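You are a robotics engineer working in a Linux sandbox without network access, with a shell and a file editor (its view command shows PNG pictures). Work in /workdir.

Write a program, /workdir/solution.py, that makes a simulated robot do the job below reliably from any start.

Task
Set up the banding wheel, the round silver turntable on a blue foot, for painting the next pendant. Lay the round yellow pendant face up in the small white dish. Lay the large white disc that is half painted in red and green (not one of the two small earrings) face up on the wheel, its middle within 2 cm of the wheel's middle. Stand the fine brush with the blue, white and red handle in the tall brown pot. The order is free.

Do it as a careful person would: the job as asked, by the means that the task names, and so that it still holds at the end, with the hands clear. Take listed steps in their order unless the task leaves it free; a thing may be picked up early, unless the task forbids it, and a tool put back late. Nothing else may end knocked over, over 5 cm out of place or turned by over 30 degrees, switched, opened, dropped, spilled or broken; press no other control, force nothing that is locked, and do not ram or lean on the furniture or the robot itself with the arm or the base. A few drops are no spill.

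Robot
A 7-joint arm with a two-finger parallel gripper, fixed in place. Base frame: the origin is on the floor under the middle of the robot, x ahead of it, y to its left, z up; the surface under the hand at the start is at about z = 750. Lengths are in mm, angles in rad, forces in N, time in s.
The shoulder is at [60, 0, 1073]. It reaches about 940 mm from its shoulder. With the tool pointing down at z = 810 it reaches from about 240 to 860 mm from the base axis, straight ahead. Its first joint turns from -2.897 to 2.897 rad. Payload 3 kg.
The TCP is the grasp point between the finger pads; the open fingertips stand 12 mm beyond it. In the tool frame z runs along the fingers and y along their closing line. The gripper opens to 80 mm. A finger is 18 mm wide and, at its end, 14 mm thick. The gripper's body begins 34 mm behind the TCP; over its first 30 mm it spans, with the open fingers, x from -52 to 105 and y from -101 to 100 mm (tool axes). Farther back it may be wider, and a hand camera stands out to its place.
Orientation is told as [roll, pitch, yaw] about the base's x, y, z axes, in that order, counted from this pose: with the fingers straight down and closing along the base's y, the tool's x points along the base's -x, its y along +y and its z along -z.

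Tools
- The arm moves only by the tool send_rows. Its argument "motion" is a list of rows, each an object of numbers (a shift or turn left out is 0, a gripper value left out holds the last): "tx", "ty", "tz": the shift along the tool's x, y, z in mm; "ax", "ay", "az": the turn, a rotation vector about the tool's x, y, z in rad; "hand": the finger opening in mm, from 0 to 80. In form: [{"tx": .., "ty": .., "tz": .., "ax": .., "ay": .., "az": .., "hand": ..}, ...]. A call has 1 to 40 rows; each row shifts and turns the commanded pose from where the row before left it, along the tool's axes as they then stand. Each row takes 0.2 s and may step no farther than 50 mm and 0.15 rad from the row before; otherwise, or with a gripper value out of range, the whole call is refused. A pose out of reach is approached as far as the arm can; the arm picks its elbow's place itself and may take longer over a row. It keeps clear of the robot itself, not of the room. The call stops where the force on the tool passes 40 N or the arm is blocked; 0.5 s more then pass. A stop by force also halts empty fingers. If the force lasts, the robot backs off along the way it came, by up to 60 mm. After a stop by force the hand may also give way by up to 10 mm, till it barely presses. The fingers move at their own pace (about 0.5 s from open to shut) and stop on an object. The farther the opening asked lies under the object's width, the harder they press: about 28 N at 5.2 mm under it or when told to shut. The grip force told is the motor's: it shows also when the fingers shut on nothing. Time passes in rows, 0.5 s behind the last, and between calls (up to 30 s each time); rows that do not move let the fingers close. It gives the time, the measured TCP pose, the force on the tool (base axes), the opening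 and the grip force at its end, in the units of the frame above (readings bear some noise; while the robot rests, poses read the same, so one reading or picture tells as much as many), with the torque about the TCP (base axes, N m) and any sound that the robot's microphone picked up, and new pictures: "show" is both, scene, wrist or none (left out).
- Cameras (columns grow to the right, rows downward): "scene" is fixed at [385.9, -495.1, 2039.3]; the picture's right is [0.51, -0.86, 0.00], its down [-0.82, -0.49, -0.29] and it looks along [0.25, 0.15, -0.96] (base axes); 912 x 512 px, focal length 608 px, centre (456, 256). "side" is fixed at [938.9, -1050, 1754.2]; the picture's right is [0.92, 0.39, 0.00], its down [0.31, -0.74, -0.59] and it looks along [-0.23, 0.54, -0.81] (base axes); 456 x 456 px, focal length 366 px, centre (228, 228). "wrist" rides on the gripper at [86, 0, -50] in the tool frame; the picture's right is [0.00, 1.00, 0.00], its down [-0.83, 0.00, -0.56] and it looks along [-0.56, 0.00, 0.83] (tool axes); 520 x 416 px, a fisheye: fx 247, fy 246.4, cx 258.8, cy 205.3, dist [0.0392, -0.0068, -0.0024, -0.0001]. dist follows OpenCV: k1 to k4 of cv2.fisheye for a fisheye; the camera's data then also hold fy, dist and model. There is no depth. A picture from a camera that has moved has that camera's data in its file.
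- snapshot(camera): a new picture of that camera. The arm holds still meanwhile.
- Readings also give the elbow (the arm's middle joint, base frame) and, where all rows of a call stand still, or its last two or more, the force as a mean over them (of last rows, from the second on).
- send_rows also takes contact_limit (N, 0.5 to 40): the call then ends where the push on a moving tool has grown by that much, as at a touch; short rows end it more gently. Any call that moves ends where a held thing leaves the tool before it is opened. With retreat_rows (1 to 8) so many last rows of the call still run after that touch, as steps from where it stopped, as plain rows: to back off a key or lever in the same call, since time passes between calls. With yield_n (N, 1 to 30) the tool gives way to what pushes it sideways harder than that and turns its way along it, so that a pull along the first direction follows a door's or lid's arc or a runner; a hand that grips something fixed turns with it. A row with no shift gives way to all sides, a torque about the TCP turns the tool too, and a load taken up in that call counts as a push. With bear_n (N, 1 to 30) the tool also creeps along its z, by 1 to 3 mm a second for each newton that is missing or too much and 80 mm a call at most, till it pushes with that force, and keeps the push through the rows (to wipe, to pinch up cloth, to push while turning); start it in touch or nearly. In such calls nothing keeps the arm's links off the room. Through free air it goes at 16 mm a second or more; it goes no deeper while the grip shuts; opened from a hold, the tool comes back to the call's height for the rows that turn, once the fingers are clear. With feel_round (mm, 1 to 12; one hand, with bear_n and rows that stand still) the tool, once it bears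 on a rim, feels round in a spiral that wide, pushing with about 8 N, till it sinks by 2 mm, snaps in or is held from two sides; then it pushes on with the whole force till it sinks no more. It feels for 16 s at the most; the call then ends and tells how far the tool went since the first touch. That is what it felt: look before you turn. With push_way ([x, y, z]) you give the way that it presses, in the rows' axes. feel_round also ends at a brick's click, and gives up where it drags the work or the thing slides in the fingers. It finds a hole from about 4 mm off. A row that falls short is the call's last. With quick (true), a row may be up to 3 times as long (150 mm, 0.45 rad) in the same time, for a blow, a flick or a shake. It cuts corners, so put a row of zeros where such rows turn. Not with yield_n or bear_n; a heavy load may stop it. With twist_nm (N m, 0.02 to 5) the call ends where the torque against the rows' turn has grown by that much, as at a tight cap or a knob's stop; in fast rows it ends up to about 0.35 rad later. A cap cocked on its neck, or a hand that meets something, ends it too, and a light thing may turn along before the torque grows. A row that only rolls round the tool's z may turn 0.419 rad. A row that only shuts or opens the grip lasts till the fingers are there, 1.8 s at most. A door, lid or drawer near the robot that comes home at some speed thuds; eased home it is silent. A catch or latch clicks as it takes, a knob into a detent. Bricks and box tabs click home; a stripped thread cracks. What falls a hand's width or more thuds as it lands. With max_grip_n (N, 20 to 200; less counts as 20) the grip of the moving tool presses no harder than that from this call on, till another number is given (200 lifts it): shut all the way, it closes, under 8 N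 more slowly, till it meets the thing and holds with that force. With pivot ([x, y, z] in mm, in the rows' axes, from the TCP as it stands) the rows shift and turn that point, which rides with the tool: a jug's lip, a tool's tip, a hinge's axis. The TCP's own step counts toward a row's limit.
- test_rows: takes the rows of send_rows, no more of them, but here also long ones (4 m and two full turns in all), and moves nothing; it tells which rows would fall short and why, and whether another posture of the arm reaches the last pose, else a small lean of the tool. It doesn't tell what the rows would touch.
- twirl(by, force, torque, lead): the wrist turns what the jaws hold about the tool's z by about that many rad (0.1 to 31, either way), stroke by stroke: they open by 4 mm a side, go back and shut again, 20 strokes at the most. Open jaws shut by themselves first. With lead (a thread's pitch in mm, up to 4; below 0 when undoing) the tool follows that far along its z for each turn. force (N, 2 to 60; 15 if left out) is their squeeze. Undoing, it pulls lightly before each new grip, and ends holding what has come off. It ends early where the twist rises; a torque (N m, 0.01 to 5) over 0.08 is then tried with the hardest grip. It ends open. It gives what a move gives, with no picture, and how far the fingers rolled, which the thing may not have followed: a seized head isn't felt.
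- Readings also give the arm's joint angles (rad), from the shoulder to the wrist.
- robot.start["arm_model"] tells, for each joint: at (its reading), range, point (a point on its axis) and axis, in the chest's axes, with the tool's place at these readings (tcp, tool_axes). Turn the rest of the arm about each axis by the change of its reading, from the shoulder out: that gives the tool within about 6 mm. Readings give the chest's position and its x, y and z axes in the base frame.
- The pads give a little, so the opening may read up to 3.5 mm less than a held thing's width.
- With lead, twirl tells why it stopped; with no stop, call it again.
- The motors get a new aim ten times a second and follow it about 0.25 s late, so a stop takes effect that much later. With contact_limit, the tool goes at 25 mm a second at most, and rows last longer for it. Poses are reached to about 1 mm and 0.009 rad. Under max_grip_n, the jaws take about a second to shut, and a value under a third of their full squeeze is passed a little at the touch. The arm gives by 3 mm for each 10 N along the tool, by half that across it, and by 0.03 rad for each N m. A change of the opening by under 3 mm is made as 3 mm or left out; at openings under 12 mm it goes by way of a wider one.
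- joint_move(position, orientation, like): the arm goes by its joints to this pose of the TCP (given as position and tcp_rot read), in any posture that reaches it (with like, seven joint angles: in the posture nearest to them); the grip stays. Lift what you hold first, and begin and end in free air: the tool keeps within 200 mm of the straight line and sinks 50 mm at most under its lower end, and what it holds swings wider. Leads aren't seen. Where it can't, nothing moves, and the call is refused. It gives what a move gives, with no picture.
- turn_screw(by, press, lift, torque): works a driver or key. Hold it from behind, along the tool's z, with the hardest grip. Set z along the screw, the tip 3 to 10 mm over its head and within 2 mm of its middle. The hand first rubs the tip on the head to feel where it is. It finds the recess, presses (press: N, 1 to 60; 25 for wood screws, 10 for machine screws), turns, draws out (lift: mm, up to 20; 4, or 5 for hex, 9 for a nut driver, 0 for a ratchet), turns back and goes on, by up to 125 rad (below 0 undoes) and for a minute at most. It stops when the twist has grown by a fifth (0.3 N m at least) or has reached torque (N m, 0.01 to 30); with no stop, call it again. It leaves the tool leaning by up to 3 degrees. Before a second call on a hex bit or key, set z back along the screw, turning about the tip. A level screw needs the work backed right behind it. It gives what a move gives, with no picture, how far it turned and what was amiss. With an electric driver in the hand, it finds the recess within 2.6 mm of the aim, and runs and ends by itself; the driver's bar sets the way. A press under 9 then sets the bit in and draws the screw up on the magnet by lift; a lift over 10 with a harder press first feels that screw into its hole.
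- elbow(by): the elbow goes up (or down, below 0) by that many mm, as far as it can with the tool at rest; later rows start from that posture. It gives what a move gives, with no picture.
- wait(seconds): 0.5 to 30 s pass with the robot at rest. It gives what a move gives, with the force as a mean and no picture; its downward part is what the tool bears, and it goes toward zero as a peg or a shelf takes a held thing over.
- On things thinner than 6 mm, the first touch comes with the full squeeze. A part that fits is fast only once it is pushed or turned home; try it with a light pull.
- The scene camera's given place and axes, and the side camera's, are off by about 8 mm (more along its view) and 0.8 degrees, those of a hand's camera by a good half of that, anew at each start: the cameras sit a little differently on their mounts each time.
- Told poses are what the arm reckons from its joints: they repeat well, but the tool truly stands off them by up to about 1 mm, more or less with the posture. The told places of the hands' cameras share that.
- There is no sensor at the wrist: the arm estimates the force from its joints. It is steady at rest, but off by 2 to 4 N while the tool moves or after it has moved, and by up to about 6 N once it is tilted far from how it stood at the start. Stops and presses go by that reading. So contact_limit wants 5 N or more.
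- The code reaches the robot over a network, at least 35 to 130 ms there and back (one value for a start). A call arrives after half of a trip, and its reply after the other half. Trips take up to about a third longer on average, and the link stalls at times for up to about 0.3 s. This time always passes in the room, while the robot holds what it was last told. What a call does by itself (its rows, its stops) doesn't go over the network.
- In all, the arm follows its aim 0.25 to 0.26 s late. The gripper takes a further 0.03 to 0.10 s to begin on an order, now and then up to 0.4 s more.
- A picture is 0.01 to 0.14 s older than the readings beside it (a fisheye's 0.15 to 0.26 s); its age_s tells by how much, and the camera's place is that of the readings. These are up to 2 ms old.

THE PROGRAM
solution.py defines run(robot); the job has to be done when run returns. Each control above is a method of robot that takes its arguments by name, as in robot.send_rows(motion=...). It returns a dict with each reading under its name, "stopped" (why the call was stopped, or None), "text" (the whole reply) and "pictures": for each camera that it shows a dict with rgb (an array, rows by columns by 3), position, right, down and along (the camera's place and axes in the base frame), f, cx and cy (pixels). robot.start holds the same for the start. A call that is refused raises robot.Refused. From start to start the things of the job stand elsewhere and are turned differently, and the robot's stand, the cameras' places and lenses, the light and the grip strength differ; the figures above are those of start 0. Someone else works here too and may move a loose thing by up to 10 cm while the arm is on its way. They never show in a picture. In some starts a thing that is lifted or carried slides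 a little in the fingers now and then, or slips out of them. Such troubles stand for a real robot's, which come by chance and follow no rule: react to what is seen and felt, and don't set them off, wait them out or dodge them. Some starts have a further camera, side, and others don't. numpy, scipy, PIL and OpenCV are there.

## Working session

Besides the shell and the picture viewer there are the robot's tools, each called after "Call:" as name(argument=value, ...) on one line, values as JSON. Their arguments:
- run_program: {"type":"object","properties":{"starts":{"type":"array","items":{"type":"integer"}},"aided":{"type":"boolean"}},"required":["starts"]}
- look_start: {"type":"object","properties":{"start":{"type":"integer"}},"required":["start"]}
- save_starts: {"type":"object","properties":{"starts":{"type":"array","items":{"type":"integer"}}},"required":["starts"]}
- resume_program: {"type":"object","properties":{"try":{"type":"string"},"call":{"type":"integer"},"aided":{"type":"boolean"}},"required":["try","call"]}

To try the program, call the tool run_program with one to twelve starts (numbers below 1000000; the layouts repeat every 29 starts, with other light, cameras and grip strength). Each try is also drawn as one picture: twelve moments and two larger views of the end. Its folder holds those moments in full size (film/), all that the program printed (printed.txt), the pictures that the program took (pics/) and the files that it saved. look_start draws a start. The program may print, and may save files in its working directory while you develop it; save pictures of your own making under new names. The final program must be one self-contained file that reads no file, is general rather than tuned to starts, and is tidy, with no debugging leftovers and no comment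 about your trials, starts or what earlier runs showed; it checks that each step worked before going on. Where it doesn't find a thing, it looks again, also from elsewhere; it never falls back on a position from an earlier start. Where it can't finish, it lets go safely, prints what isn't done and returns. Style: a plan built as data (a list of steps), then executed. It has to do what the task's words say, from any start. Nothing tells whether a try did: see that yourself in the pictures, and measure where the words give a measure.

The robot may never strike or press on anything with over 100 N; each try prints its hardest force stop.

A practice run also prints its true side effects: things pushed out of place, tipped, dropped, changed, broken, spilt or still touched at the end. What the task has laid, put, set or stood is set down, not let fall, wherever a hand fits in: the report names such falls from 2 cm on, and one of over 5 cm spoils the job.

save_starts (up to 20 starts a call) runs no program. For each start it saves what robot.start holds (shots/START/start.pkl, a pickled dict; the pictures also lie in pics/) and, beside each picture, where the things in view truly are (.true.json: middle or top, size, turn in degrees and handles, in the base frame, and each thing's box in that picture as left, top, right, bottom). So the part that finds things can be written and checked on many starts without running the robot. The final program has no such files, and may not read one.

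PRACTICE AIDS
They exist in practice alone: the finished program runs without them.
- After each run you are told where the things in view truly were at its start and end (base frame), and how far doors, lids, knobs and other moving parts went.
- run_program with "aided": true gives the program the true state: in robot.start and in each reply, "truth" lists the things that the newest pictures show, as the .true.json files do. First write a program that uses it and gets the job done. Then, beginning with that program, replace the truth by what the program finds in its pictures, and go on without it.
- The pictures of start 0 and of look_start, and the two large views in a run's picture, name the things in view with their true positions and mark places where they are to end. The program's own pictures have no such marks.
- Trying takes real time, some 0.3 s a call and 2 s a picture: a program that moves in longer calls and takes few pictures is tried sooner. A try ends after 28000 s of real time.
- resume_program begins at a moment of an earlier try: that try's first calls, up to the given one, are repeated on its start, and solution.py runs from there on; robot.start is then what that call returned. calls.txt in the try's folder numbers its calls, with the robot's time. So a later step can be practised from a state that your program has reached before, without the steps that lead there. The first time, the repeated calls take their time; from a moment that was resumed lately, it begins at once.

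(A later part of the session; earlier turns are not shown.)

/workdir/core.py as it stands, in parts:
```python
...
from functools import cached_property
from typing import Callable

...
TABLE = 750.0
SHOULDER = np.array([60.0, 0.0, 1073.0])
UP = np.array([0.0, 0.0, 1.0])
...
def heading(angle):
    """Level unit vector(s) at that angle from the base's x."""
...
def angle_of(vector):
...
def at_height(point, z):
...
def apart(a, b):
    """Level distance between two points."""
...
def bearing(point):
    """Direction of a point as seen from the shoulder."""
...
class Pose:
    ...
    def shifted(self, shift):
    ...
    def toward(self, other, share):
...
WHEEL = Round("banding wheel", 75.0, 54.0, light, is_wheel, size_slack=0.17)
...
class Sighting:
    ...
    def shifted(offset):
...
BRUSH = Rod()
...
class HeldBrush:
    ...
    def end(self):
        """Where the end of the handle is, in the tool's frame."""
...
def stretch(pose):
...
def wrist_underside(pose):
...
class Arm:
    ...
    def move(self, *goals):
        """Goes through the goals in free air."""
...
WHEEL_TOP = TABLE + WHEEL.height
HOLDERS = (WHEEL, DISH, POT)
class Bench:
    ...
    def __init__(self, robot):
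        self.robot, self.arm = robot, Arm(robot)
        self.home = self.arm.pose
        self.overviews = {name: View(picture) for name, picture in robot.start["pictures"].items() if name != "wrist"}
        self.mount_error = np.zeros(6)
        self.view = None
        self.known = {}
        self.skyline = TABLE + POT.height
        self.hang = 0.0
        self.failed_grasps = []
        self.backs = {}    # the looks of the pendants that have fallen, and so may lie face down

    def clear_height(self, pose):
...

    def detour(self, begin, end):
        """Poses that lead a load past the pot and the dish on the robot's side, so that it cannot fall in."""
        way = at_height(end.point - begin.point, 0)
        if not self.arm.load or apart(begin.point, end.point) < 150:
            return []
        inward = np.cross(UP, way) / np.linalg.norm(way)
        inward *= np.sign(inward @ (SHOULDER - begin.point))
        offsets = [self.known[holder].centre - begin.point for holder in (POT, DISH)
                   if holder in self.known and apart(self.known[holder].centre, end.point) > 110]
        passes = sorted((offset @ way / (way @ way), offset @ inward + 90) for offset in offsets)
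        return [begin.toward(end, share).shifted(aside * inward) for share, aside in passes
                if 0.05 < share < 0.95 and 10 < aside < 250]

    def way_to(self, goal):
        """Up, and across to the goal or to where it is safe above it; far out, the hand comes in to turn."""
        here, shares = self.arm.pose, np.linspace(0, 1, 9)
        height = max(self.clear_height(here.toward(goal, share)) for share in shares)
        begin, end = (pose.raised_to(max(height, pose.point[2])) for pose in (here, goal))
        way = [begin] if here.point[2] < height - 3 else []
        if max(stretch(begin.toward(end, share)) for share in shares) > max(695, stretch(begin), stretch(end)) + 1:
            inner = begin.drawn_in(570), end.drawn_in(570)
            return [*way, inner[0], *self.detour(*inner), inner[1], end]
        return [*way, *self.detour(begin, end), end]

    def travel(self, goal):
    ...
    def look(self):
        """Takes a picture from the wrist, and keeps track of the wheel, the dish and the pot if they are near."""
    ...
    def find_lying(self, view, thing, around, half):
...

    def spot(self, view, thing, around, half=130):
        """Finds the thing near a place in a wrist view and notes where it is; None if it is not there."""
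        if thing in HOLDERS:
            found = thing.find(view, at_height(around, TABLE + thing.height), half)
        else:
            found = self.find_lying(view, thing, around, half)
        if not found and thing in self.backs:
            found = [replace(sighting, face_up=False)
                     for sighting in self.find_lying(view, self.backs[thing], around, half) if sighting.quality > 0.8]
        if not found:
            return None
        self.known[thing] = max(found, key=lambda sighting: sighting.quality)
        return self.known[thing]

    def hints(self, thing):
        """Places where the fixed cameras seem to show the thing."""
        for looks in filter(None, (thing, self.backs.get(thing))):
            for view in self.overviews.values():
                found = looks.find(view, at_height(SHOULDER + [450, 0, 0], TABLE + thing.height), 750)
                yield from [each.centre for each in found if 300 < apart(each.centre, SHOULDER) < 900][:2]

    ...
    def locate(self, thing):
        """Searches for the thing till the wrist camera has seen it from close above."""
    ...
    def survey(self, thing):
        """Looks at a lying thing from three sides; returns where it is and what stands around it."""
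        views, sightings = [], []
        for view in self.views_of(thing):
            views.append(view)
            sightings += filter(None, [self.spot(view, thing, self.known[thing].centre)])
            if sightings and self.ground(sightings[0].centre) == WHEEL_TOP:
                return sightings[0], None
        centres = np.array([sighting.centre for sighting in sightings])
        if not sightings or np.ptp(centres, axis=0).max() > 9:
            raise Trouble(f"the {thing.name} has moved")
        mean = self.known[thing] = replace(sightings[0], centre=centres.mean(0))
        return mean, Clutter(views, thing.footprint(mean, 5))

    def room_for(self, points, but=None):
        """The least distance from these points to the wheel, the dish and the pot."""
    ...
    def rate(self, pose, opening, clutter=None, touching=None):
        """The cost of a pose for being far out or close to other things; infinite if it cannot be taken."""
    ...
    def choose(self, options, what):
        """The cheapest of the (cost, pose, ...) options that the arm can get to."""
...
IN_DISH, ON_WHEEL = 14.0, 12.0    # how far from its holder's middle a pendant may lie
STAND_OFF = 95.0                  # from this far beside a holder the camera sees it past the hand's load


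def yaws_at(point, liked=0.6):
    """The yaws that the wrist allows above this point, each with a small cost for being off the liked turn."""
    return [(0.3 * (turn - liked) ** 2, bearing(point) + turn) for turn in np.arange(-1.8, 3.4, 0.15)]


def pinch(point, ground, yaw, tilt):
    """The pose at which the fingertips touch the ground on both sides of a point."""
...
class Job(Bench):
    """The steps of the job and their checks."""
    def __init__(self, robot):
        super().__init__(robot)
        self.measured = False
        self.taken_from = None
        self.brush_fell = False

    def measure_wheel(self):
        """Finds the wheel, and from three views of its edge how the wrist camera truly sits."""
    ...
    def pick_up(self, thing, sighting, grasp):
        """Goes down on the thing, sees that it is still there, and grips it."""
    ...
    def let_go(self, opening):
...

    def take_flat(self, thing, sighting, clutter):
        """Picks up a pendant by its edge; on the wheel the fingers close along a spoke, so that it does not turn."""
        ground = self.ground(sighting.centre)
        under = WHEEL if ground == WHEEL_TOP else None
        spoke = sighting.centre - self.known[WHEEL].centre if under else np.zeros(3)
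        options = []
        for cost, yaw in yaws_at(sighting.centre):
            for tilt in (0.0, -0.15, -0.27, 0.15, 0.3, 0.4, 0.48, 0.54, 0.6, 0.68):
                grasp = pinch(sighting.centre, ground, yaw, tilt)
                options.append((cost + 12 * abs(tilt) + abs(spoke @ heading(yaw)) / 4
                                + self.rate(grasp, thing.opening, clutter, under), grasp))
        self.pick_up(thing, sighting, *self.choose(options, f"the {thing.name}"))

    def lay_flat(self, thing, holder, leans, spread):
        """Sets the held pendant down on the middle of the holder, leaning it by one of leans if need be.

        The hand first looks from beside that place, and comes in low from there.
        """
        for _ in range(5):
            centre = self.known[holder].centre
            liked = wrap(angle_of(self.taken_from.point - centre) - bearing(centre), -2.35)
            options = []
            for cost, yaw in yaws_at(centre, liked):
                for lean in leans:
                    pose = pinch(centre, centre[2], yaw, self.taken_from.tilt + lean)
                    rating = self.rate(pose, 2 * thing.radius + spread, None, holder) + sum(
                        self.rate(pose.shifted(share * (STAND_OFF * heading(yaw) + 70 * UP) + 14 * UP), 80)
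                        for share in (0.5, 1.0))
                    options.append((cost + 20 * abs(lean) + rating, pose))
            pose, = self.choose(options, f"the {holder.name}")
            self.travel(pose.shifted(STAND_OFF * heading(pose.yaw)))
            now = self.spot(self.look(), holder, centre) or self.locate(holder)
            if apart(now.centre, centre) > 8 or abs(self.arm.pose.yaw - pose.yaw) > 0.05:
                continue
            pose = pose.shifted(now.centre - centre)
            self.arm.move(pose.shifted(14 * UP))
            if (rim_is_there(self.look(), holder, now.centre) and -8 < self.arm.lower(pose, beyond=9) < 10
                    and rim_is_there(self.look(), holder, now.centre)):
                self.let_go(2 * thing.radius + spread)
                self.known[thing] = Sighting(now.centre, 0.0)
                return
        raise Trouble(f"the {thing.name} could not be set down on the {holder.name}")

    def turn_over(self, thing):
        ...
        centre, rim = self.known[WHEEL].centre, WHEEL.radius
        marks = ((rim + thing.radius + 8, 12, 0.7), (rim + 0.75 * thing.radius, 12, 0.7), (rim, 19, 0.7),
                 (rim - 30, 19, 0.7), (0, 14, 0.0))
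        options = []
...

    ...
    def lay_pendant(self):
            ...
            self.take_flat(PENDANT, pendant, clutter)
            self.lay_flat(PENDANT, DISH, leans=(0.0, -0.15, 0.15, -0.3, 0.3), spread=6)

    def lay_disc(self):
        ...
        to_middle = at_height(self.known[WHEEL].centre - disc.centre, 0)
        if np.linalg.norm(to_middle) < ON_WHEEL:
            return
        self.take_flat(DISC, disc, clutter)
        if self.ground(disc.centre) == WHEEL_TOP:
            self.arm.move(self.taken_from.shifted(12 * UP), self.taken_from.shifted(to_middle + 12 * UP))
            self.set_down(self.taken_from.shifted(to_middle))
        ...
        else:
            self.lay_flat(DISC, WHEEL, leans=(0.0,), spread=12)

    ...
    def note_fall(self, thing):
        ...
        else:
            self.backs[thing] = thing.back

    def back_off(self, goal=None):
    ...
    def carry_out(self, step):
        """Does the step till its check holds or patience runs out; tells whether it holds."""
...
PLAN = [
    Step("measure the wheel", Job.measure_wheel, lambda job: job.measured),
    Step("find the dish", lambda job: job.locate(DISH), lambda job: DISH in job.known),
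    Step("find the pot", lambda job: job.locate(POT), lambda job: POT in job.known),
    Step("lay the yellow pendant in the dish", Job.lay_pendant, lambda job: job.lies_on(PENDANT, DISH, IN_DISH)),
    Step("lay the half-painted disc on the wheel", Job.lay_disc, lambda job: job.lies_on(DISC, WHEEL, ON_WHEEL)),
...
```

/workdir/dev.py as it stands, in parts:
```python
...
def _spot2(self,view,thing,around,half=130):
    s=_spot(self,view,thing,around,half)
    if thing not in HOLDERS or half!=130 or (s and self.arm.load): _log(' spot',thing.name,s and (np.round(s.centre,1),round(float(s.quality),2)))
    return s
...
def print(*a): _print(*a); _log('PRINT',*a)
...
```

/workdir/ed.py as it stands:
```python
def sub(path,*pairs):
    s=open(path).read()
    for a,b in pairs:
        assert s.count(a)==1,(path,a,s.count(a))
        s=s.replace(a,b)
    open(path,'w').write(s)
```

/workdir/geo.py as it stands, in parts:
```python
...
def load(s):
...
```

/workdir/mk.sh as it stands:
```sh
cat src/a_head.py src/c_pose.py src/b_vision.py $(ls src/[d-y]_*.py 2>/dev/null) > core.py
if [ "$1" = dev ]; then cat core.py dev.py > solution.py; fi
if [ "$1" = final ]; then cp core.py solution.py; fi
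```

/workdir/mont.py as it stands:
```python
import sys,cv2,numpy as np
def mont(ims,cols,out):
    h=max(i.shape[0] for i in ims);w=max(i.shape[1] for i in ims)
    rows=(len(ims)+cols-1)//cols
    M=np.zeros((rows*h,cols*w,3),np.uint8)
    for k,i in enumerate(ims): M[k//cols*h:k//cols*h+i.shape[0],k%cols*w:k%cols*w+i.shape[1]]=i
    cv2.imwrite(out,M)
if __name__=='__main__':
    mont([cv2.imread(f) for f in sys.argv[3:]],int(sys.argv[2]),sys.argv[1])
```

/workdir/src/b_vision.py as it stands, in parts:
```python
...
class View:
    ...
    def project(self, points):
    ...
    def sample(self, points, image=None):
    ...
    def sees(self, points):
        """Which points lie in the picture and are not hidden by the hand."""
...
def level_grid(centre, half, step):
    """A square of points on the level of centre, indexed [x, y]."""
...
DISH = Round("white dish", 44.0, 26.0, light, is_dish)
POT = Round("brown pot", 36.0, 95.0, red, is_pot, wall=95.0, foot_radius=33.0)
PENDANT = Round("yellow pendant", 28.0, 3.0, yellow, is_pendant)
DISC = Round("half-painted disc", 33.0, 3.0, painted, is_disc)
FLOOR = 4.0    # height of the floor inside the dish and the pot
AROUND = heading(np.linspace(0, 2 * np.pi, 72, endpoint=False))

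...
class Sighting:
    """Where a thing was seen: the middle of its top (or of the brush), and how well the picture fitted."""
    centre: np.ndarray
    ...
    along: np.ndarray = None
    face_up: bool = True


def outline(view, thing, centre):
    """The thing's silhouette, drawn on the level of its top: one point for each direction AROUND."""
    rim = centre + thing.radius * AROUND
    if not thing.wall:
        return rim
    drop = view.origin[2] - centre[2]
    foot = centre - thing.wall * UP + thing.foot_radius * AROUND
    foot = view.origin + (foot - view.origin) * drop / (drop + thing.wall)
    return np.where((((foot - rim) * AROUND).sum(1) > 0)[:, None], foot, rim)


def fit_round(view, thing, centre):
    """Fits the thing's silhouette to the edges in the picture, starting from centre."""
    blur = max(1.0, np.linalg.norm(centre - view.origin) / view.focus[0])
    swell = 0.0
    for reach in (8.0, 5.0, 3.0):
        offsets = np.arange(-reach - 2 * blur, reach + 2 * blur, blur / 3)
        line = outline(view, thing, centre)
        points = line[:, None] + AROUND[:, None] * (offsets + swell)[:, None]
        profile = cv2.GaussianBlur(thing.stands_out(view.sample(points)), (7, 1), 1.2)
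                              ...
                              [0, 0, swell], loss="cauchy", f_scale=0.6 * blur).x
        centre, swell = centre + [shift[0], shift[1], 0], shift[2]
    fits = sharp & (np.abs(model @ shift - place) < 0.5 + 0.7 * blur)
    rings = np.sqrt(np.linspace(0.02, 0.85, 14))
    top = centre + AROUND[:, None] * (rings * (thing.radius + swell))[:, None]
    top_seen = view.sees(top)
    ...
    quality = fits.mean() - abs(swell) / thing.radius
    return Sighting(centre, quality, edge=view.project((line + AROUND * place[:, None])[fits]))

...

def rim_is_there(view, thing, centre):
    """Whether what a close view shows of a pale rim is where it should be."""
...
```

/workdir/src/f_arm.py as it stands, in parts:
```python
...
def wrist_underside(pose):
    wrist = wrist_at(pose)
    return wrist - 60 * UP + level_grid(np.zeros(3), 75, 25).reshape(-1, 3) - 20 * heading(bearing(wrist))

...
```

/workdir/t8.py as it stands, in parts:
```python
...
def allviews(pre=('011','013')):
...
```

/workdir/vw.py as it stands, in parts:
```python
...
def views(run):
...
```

```bash
cd /workdir && grep -B3 -A8 "half-painted disc left" runs/034_start106/log.txt | cut -c1-150; n=$(grep -A8 "half-painted disc left" runs/034_start106/log.txt | grep -m1 LOOK | cut -d' ' -f2); python3 vw.py 034_start106 $n; python3 - <<E
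from vw import *
v=views('034_start106')[$n]; print(v.truth['half-painted pendant'])
E
```

```text
  t 111.8 3  [643.6 393.7 762.7] [34.  0.] w 64.7 24.3 F [0.3, -0.3, 1.7]   q3 0.321
CHOOSE the banding wheel cost 0.0 rank 0 [368. 595. 816.] [-95.   0.] stretch 584 
  t 116.5 27  [510.1 497.7 877.2] [-48.  -0.] w 0.0 19.0 F [1.2, 0.2, -0.3] stopped in row 21: the held thing left the tool; the command  q3 0.199
PRINT Again (lay the half-painted disc on the wheel): the half-painted disc left the fingers
  t 117.7 1  [510.1 498.  877.3] [-49.  -0.] w 80.0 0.0 F [0.6, 0.8, -0.5]   q3 0.199
  t 120.1 9  [495.3 480.8 895.1] [0. 0.] w 80.0 0.1 F [0.1, 1.3, 0.6]   q3 0.361
LOOK 17
 spot half-painted disc None
  t 123.5 5  [526.3 456.  895. ] [ 0. -0.] w 80.0 0.0 F [-1.3, 2.1, 0.7]   q3 0.34
LOOK 18
 spot half-painted disc None
  t 127.4 7  [480.3 620.8 894.9] [-0.  0.] w 80.0 0.1 F [0.0, -0.6, 1.3]   q3 0.363
{'name': 'half-painted pendant', 'centre': [544.0, 489.0, 767.0], 'size': [66.0, 66.0, 3.0], 'yaw': -99.0, 'tilt': 29, 'foot_top_z': [747.0, 788.0]}
```

View /workdir/v/a.png

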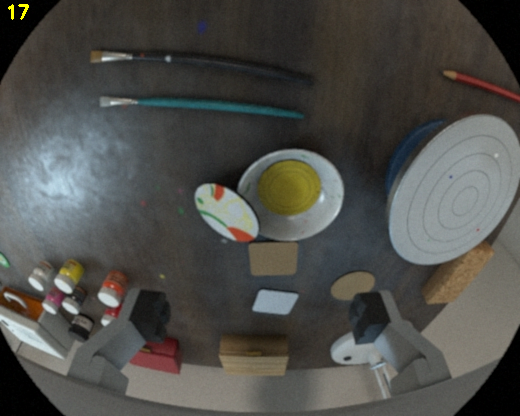

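```bash
cd /workdir && grep -m3 "spot half" runs/034_start104/log.txt; cat > t19.py <<'E'
from vw import *
class R: 
    start=dict(pickle.load(open('shots/17/start.pkl','rb')))
j=Job(R); j.known[POT]=Sighting(np.array([682.,262,845]),1); j.known[DISH]=Sighting(np.array([575.,432,776]),1)
c=np.array([899.3,236.7,753])
for tilt in (.4,.48,.54,.6,.68):
    print(tilt,*[f"{t:.2f}:{stretch(p):.0f}/{j.room_for(wrist_underside(p)):.0f}" for t in np.arange(2.55,3.8,.15) for p in [pinch(c,750,bearing(c)+t,tilt)]])
from t8 import allviews
seen=set()
for r,i,v in allviews(('011','013','022','028','029','032','034')):
    for n,th in (('yellow pendant',PENDANT),('half-painted pendant',DISC),('fine paint brush',BRUSH)):
        t=v.truth.get(n)
        if t and v.load is not th:
            z=t['centre'][2]; k=(r,n,tuple(np.round(np.array(t['centre'])/10)))
            if k not in seen and ((th is BRUSH and 754<z<830) or (th is not BRUSH and 2<t['tilt']<178)): seen.add(k); print(r,i,n,t['centre'],t['tilt'])
E
python3 t19.py
```

```text
 spot half-painted disc (array([898.9, 235.8, 753. ]), 0.99)
 spot half-painted disc (array([898.9, 235.8, 753. ]), 0.99)
 spot half-painted disc (array([899.2, 236. , 753. ]), 0.97)
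0.4 2.55:738/25 2.70:734/22 2.85:730/19 3.00:729/17 3.15:728/16 3.30:729/17 3.45:731/19 3.60:734/22 3.75:739/26
0.48 2.55:730/15 2.70:725/10 2.85:721/6 3.00:719/4 3.15:718/3 3.30:719/4 3.45:721/7 3.60:725/11 3.75:730/15
0.54 2.55:724/7 2.70:719/1 2.85:715/0 3.00:713/0 3.15:712/0 3.30:713/0 3.45:715/0 3.60:719/2 3.75:725/7
0.6 2.55:719/0 2.70:713/0 2.85:710/0 3.00:707/0 3.15:707/0 3.30:708/0 3.45:710/0 3.60:714/0 3.75:720/4
0.68 2.55:713/0 2.70:708/0 2.85:704/0 3.00:702/0 3.15:702/0 3.30:702/0 3.45:704/0 3.60:708/0 3.75:714/7
028_start22 33 half-painted pendant [578.0, 98.0, 754.0] 5
034_start106 17 half-painted pendant [544.0, 489.0, 767.0] 29
```

```bash
cd /workdir && python3 - <<'E'
from ed import sub
sub('src/f_arm.py',("wrist - 60 * UP","wrist - 54 * UP"))
sub('src/b_vision.py',
("""    face_up: bool = True
""","""    face_up: bool = True
    tip: tuple = LEVEL
"""),
("""AROUND = heading(""","""LEVEL = (0.0, 0.0, 0.0)    # the tip, as a rotation vector, of a thing that lies flat
AROUND = heading("""),
('''def outline(view, thing, centre):
    """The thing's silhouette, drawn on the level of its top: one point for each direction AROUND."""
    rim = centre + thing.radius * AROUND
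    if not thing.wall:
        return rim
''','''def outline(view, thing, centre, spokes):
    """The thing's silhouette, drawn in the plane of its top: one point for each spoke."""
    rim = centre + thing.radius * spokes
    if not thing.wall:
        return rim
'''),
("thing.foot_radius * AROUND","thing.foot_radius * spokes"),
("((foot - rim) * AROUND)","((foot - rim) * spokes)"),
("def fit_round(view, thing, centre):","def fit_round(view, thing, centre, tip=LEVEL):"),
("""    swell = 0.0
""","""    plane, swell = Rotation.from_rotvec(tip), 0.0
    spokes = plane.apply(AROUND)
"""),
("line = outline(view, thing, centre)","line = outline(view, thing, centre, spokes)"),
("line[:, None] + AROUND[:, None] *","line[:, None] + spokes[:, None] *"),
("centre + [shift[0], shift[1], 0], shift[2]","centre + plane.apply([*shift[:2], 0]), shift[2]"),
("top = centre + AROUND[:, None]","top = centre + spokes[:, None]"),
("view.project((line + AROUND * place[:, None])[fits]))","view.project((line + spokes * place[:, None])[fits]), tip=tip)"),
('''def rim_is_there(''','''def fit_leaning(view, thing, seed):
    """Fits a pendant, seen about in line with seed, that has one edge on the table and leans on something."""
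    image = cv2.GaussianBlur(thing.stands_out(view.rgb), (0, 0), 0.8)
    middle, tip = seed, np.zeros(3)
    for step, count in ((1.0, 4), (0.5, 2), (0.25, 2), (0.12, 2)):
        square = level_grid(np.zeros(3), count * step, step).reshape(-1, 3)
        middles, tips = middle + 3 * square, tip + 0.22 * square
        heights = TABLE + thing.height + thing.radius * np.sin(np.linalg.norm(tips, axis=1))
        shares = (heights - view.origin[2]) / (seed[2] - view.origin[2])
        centres = view.origin + shares[:, None, None] * (middles - view.origin)
        spokes = np.einsum("tij,sj->tsi", Rotation.from_rotvec(tips).as_matrix(), AROUND[::2])
        inside, outside = (view.sample(centres[:, :, None] + (thing.radius + side * (1 + 2 * step)) * spokes[:, None],
                                       image) for side in (-1, 1))
        contrast = np.clip(inside - outside, -0.05, 0.35).sum(-1)
        best_tip, best_middle = np.unravel_index(contrast.argmax(), contrast.shape)
        middle, tip, centre = middles[best_middle], tips[best_tip], centres[best_tip, best_middle]
    return fit_round(view, thing, centre, tip)


def find_leaning(view, thing, around, half):
    """All sightings of the leaning pendant within half of around."""
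    grid = level_grid(at_height(around, TABLE + 12), half, 3.0)
    score = thing.stands_out(view.sample(grid))
    blobs = (cv2.GaussianBlur(score, (0, 0), 5) - cv2.GaussianBlur(score, (0, 0), 10)) * view.sees(grid)
    found = []
    for _ in range(6):
        seed = grid[np.unravel_index(blobs.argmax(), blobs.shape)]
        found.append(fit_leaning(view, thing, seed))
        blobs[np.linalg.norm(grid - seed, axis=-1) < 0.7 * thing.radius] = 0
    return list(filter(None, found))


def rim_is_there('''))
E
sh mk.sh; cat > t20.py <<'E'
from vw import *
import time
V=views('034_start106')
for i,v in enumerate(V):
    t=v.truth.get('half-painted pendant')
    if i>16 and t and apart(v.origin,t['centre'])<260:
        t0=time.time(); R=find_leaning(v,DISC,np.array(t['centre'])+[40,30,0],200)
        print(i,round(apart(v.origin,t['centre'])),round(time.time()-t0,1),[(np.round(s.centre),np.round(s.tip,2),round(s.quality,2)) for s in R])
        if i>36: break
E
python3 t20.py
```

```text
17 130 0.4 [(array([545., 489., 769.]), array([0.19, 0.47, 0.  ]), np.float64(0.98))]
18 124 0.4 [(array([544., 488., 769.]), array([0.22, 0.47, 0.  ]), np.float64(0.99))]
19 128 0.4 [(array([544., 489., 769.]), array([0.16, 0.47, 0.  ]), np.float64(0.93))]
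20 124 0.4 [(array([545., 488., 769.]), array([0.19, 0.47, 0.  ]), np.float64(0.98))]
21 125 0.4 [(array([544., 489., 769.]), array([0.16, 0.47, 0.  ]), np.float64(0.92))]
22 125 0.4 [(array([544., 489., 769.]), array([0.16, 0.47, 0.  ]), np.float64(0.93))]
27 241 0.4 [(array([546., 488., 769.]), array([0.22, 0.47, 0.  ]), np.float64(0.8))]
28 143 0.4 [(array([545., 488., 768.]), array([0.19, 0.44, 0.  ]), np.float64(0.89))]
35 129 0.5 [(array([544., 488., 769.]), array([0.19, 0.47, 0.  ]), np.float64(0.98))]
36 127 0.4 [(array([544., 489., 769.]), array([0.16, 0.47, 0.  ]), np.float64(0.91))]
37 126 0.4 [(array([545., 488., 769.]), array([0.19, 0.47, 0.  ]), np.float64(0.98))]
```

```bash
cd /workdir && python3 - <<'E'
from ed import sub
s=open('src/g_bench.py').read()
a=s.index("    def detour(self"); b=s.index("    def way_to(")
s=s[:a]+'''    def route(self, begin, end):
        """The best way to carry a load between two points: its cost, and at what share and shift it bends.

        It keeps off the wheel, the dish and the pot, so that a load that slips falls on the table.
        """
        inward = heading(angle_of(end - begin) + np.pi / 2)
        inward *= np.sign(inward @ (SHOULDER - begin))
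        bends = [(share, aside * inward) for aside in range(0, 221, 20) for share in (0.5, 0.3, 0.7, 0.1, 0.9)]
        points = np.array([begin + share * (end - begin) + shift for share, shift in bends])
        costs = np.where(np.linalg.norm((points - SHOULDER)[:, :2], axis=1) < 360, 50.0, 0.0)
        for stop in (begin, end):
            track, over = np.linspace(points, stop, 20), np.zeros(len(points))
            for holder in HOLDERS:
                if holder in self.known and apart(begin, self.known[holder].centre) > holder.radius:
                    gap = np.linalg.norm((track - self.known[holder].centre)[..., :2], axis=-1) - holder.radius
                    over += np.maximum(55 - gap, 0).mean(0)
            costs += np.linalg.norm(points - stop, axis=1) / 100 * (1 + over / 6)
        best = np.argmin(costs + [0.1 * shift.any() for _, shift in bends])
        return costs[best], *bends[best]

    def detour(self, begin, end):
        if not self.arm.load or apart(begin.point, end.point) < 150:
            return []
        _, share, shift = self.route(begin.point, end.point)
        return [begin.toward(end, share).shifted(shift)] if shift.any() else []

'''+s[b:]
open('src/g_bench.py','w').write(s)
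sub('src/g_bench.py',
("""        self.backs = {}    # the looks of the pendants that have fallen, and so may lie face down
""","""        self.fallen = set()
"""),
("""    def spot(self, view""","""    def find_fallen(self, view, thing, around, half):
        \"\"\"Sightings of a pendant that has come to lie face down, or to lean on something.\"\"\"
        backs, leaning = self.find_lying(view, thing.back, around, half), find_leaning(view, thing, around, half)
        return [*(replace(each, face_up=False) for each in backs if each.quality > 0.8),
                *(each for each in leaning if np.linalg.norm(each.tip) > 0.1)]

    def spot(self, view"""),
("""        if not found and thing in self.backs:
            found = [replace(sighting, face_up=False)
                     for sighting in self.find_lying(view, self.backs[thing], around, half) if sighting.quality > 0.8]
""","""        if thing in self.fallen and not any(sighting.quality > 0.9 for sighting in found):
            found += self.find_fallen(view, thing, around, half)
"""),
("filter(None, (thing, self.backs.get(thing)))","[thing, thing.back] if thing in self.fallen else [thing]"),
("if sightings and self.ground(sightings[0].centre) == WHEEL_TOP:","if sightings and sightings[0].centre[2] > WHEEL_TOP:"),
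("replace(sightings[0], centre=centres.mean(0))","replace(max(sightings, key=lambda each: each.quality), centre=centres.mean(0))"))
s=open('src/h_job.py').read()
a=s.index("    def take_flat(self"); b=s.index("            if (rim_is_there(self.look()")
s=s[:a]+'''    def take_flat(self, thing, sighting, clutter):
        """Picks up a pendant by its edge.

        On the wheel the fingers close along a spoke, so that it does not turn; on a leaning pendant they close
        along its level diameter.
        """
        ground = sighting.centre[2] - thing.height
        under = WHEEL if sighting.centre[2] > WHEEL_TOP else None
        spoke = sighting.centre - self.known[WHEEL].centre if under else np.zeros(3)
        options = []
        for cost, yaw in yaws_at(sighting.centre):
            cost += abs(heading(yaw) @ spoke) / 4 + 50 * abs(heading(yaw) @ sighting.tip)
            for tilt in (0.0, -0.15, -0.27, 0.15, 0.3, 0.4, 0.48, 0.54, 0.6, 0.68):
                grasp = pinch(sighting.centre, ground, yaw, tilt)
                level_tilt = tilt - heading(yaw + np.pi / 2) @ sighting.tip
                options.append((cost + 6 * (abs(tilt) + abs(level_tilt)) + 40 * max(0.0, -0.27 - level_tilt)
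                                + self.rate(grasp, thing.opening, clutter, under), grasp, level_tilt))
        grasp, self.level_tilt = self.choose(options, f"the {thing.name}")
        self.pick_up(thing, sighting, grasp)

    def layings(self, holder, opening, leans, stand_offs):
        """Options for the pose that sets the held pendant on the holder's middle, with the shift to come in from."""
        centre = self.known[holder].centre
        for (cost, yaw), (ahead, left) in product(yaws_at(centre), stand_offs):
            beside = ahead * heading(yaw) + left * heading(yaw + np.pi / 2) + (WHEEL_TOP - centre[2] + HOVER) * UP
            cost += self.route(self.arm.pose.point, centre + beside)[0]
            for lean in leans:
                pose = pinch(centre, centre[2], yaw, self.level_tilt + lean)
                rating = sum(self.rate(pose.shifted(share * beside), opening, None, holder) for share in (0, 0.5, 1))
                yield cost + 20 * abs(lean) + rating, pose, beside

    def lay_flat(self, thing, holder, spread, leans, stand_offs):
        """Sets the held pendant down on the middle of the holder, leaning it by one of leans if need be.

        The hand first looks from one of the stand-offs (ahead, to the left), and comes in low from there.
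        """
        opening = 2 * thing.radius + spread
        for _ in range(5):
            centre = self.known[holder].centre
            pose, beside = self.choose(self.layings(holder, opening, leans, stand_offs), f"the {holder.name}")
            self.travel(pose.shifted(beside))
            now = self.spot(self.look(), holder, centre) or self.locate(holder)
            if apart(now.centre, centre) > 8 or apart(self.arm.pose.point, pose.point + beside) > 8:
                continue
            pose = pose.shifted(now.centre - centre)
            self.arm.move(pose.shifted(beside), pose.shifted(HOVER * UP))
'''+s[b:]
open('src/h_job.py','w').write(s)
sub('src/h_job.py',
("self.let_go(2 * thing.radius + spread)","self.let_go(opening)"),
("""STAND_OFF = 95.0                  # from this far beside a holder the camera sees it past the hand's load
""","""HOVER = 14.0                      # how high over its holder a pendant comes in
"""),
("def yaws_at(point, liked=0.6):","def yaws_at(point):"),
("each with a small cost for being off the liked turn.","each with a small cost for being near its limits."),
("(turn - liked) ** 2","(turn - 0.6) ** 2"),
("leans=(0.0, -0.15, 0.15, -0.3, 0.3), spread=6)","spread=6, leans=(0.0, -0.15, 0.15, -0.3, 0.3), stand_offs=[(95, 0)])"),
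("leans=(0.0,), spread=12)","spread=12, leans=(0.0,), stand_offs=[(50, 115), (50, -115)])"),
("if self.ground(disc.centre) == WHEEL_TOP:","if disc.centre[2] > WHEEL_TOP:"),
("self.taken_from.shifted(12 * UP), self.taken_from.shifted(to_middle + 12 * UP)","self.taken_from.shifted(HOVER * UP), self.taken_from.shifted(to_middle + HOVER * UP)"),
("if np.linalg.norm(to_middle) < ON_WHEEL:","if np.linalg.norm(to_middle) < ON_WHEEL:"),
("            self.backs[thing] = thing.back\n","            self.fallen.add(thing)\n"),
("        self.taken_from = None\n","        self.taken_from = None\n        self.level_tilt = 0.0    # the hand's tilt at which the held pendant lies level\n"),
("(0, 14, 0.0))","(0, HOVER, 0.0))"))
sub('src/a_head.py',("from typing import","from itertools import product\nfrom typing import"))
sub('dev.py',("round(float(s.quality),2)))","round(float(s.quality),2),'' if s.face_up else 'BACK',np.round(s.tip,2) if np.any(s.tip) else ''))"))
E
sh mk.sh; cat > exp8.py <<'E'

def run(robot):
    job=Job(robot)
    job.known[WHEEL]=Sighting(np.array([367.,594,804]),1); job.measure_wheel(); job.known[DISH]=Sighting(np.array([490.,512,776]),1); job.known[POT]=Sighting(np.array([671.,157,845]),1)
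    job.fallen.add(DISC); job.known[DISC]=Sighting(np.array([510.,497,750]),0)
    print(job.carry_out(PLAN[4]))
E
cat core.py exp8.py dev.py > solution.py; grep -n " 11[6-7]\.[0-9] s" runs/034_start106/calls.txt
```

```text
59:59 116.5 s send_rows
60:60 117.7 s send_rows
```

```bash
cd /workdir && cat mk.sh && wc -l src/*.py && cat exp8.py && cat dev.py
```

```text
cat src/a_head.py src/c_pose.py src/b_vision.py $(ls src/[d-y]_*.py 2>/dev/null) > core.py
if [ "$1" = dev ]; then cat core.py dev.py > solution.py; fi
if [ "$1" = final ]; then cp core.py solution.py; fi
   59 src/a_head.py
  341 src/b_vision.py
   45 src/c_pose.py
  158 src/d_brush.py
   25 src/e_clutter.py
  141 src/f_arm.py
  207 src/g_bench.py
  344 src/h_job.py
 1320 total

def run(robot):
    job=Job(robot)
    job.known[WHEEL]=Sighting(np.array([367.,594,804]),1); job.measure_wheel(); job.known[DISH]=Sighting(np.array([490.,512,776]),1); job.known[POT]=Sighting(np.array([671.,157,845]),1)
    job.fallen.add(DISC); job.known[DISC]=Sighting(np.array([510.,497,750]),0)
    print(job.carry_out(PLAN[4]))


# ===== development logging
import pickle as _pk, time as _tm
_LOG=[]; _OUT=[]
def _log(*a): _OUT.append(' '.join(str(x) for x in a))
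def _truth(arm):
    return {x['name']:x for x in (arm.reading.get('truth') or []) if isinstance(x,dict)}
_send=Arm.send
def _send2(self,rows,**o):
    try: return _send(self,rows,**o)
    finally:
        r=self.reading;p=self.pose;self.n=getattr(self,'n',0)+1
        if 'show' not in o: _log('  t',r['t'],len(rows),'guard' if 'contact_limit' in o else '',np.round(p.point,1),np.round(np.degrees([p.yaw-bearing(p.point),p.tilt])),'w',r['width'],r['gripper_force'],'F',r['ft_force'],(r['stopped'] or '')[:60].replace('the force on the tool changed by as much','touch'),r.get('sound',''),'q3',r['joint angles'][2])
Arm.send=_send2
_look=Bench.look
def _look2(self):
    v=_look(self); _LOG.append(dict(picture=dict(v.picture,rgb=cv2.imencode('.png',v.picture['rgb'])[1]),tool=(v.tool.point,v.tool.yaw,v.tool.tilt,v.tool.roll),opening=v.opening,mount=self.mount_error,load=v.load and v.load.name,truth=_truth(self.arm),t=self.arm.reading['t']))
    _log('LOOK',len(_LOG)-1); return v
Bench.look=_look2
_spot=Bench.spot
def _spot2(self,view,thing,around,half=130):
    s=_spot(self,view,thing,around,half)
    if thing not in HOLDERS or half!=130 or (s and self.arm.load): _log(' spot',thing.name,s and (np.round(s.centre,1),round(float(s.quality),2),'' if s.face_up else 'BACK',np.round(s.tip,2) if np.any(s.tip) else ''))
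    return s
Bench.spot=_spot2
_choose=Bench.choose
def _choose2(self,options,what):
    options=list(options); r=_choose(self,options,what); c=[o[0] for o in options if o[1] is r[0]][0]
    _log('CHOOSE',what,'cost',round(c,1),'rank',sum(o[0]<c for o in options),np.round(r[0].point),np.round(np.degrees([r[0].yaw-bearing(r[0].point),r[0].tilt])),'stretch',round(stretch(r[0])),r[1] if len(r)>1 and isinstance(r[1],tuple) else ''); return r
Bench.choose=_choose2
def _wrapf(n):
    f=globals()[n]
    def g(*a):
        r=f(*a); _log(' '+n,np.round(float(r),3) if not isinstance(r,tuple) else [np.round(x,3) for x in r]); return r
    globals()[n]=g
for _n in ('rim_is_there','pot_is_there','brush_stands_in','fit_mount'): _wrapf(_n)
_watch=HeldBrush.watch
def _watch2(self,view):
    _watch(self,view); _log(' droop',round(float(self.droop),2))
HeldBrush.watch=_watch2
_print=print
def print(*a): _print(*a); _log('PRINT',*a)
_run=run
def run(robot):
    try: _run(robot)
    finally:
        open('log.txt','w').write('\n'.join(_OUT)); _pk.dump(_LOG,open('views.pkl','wb'))
```

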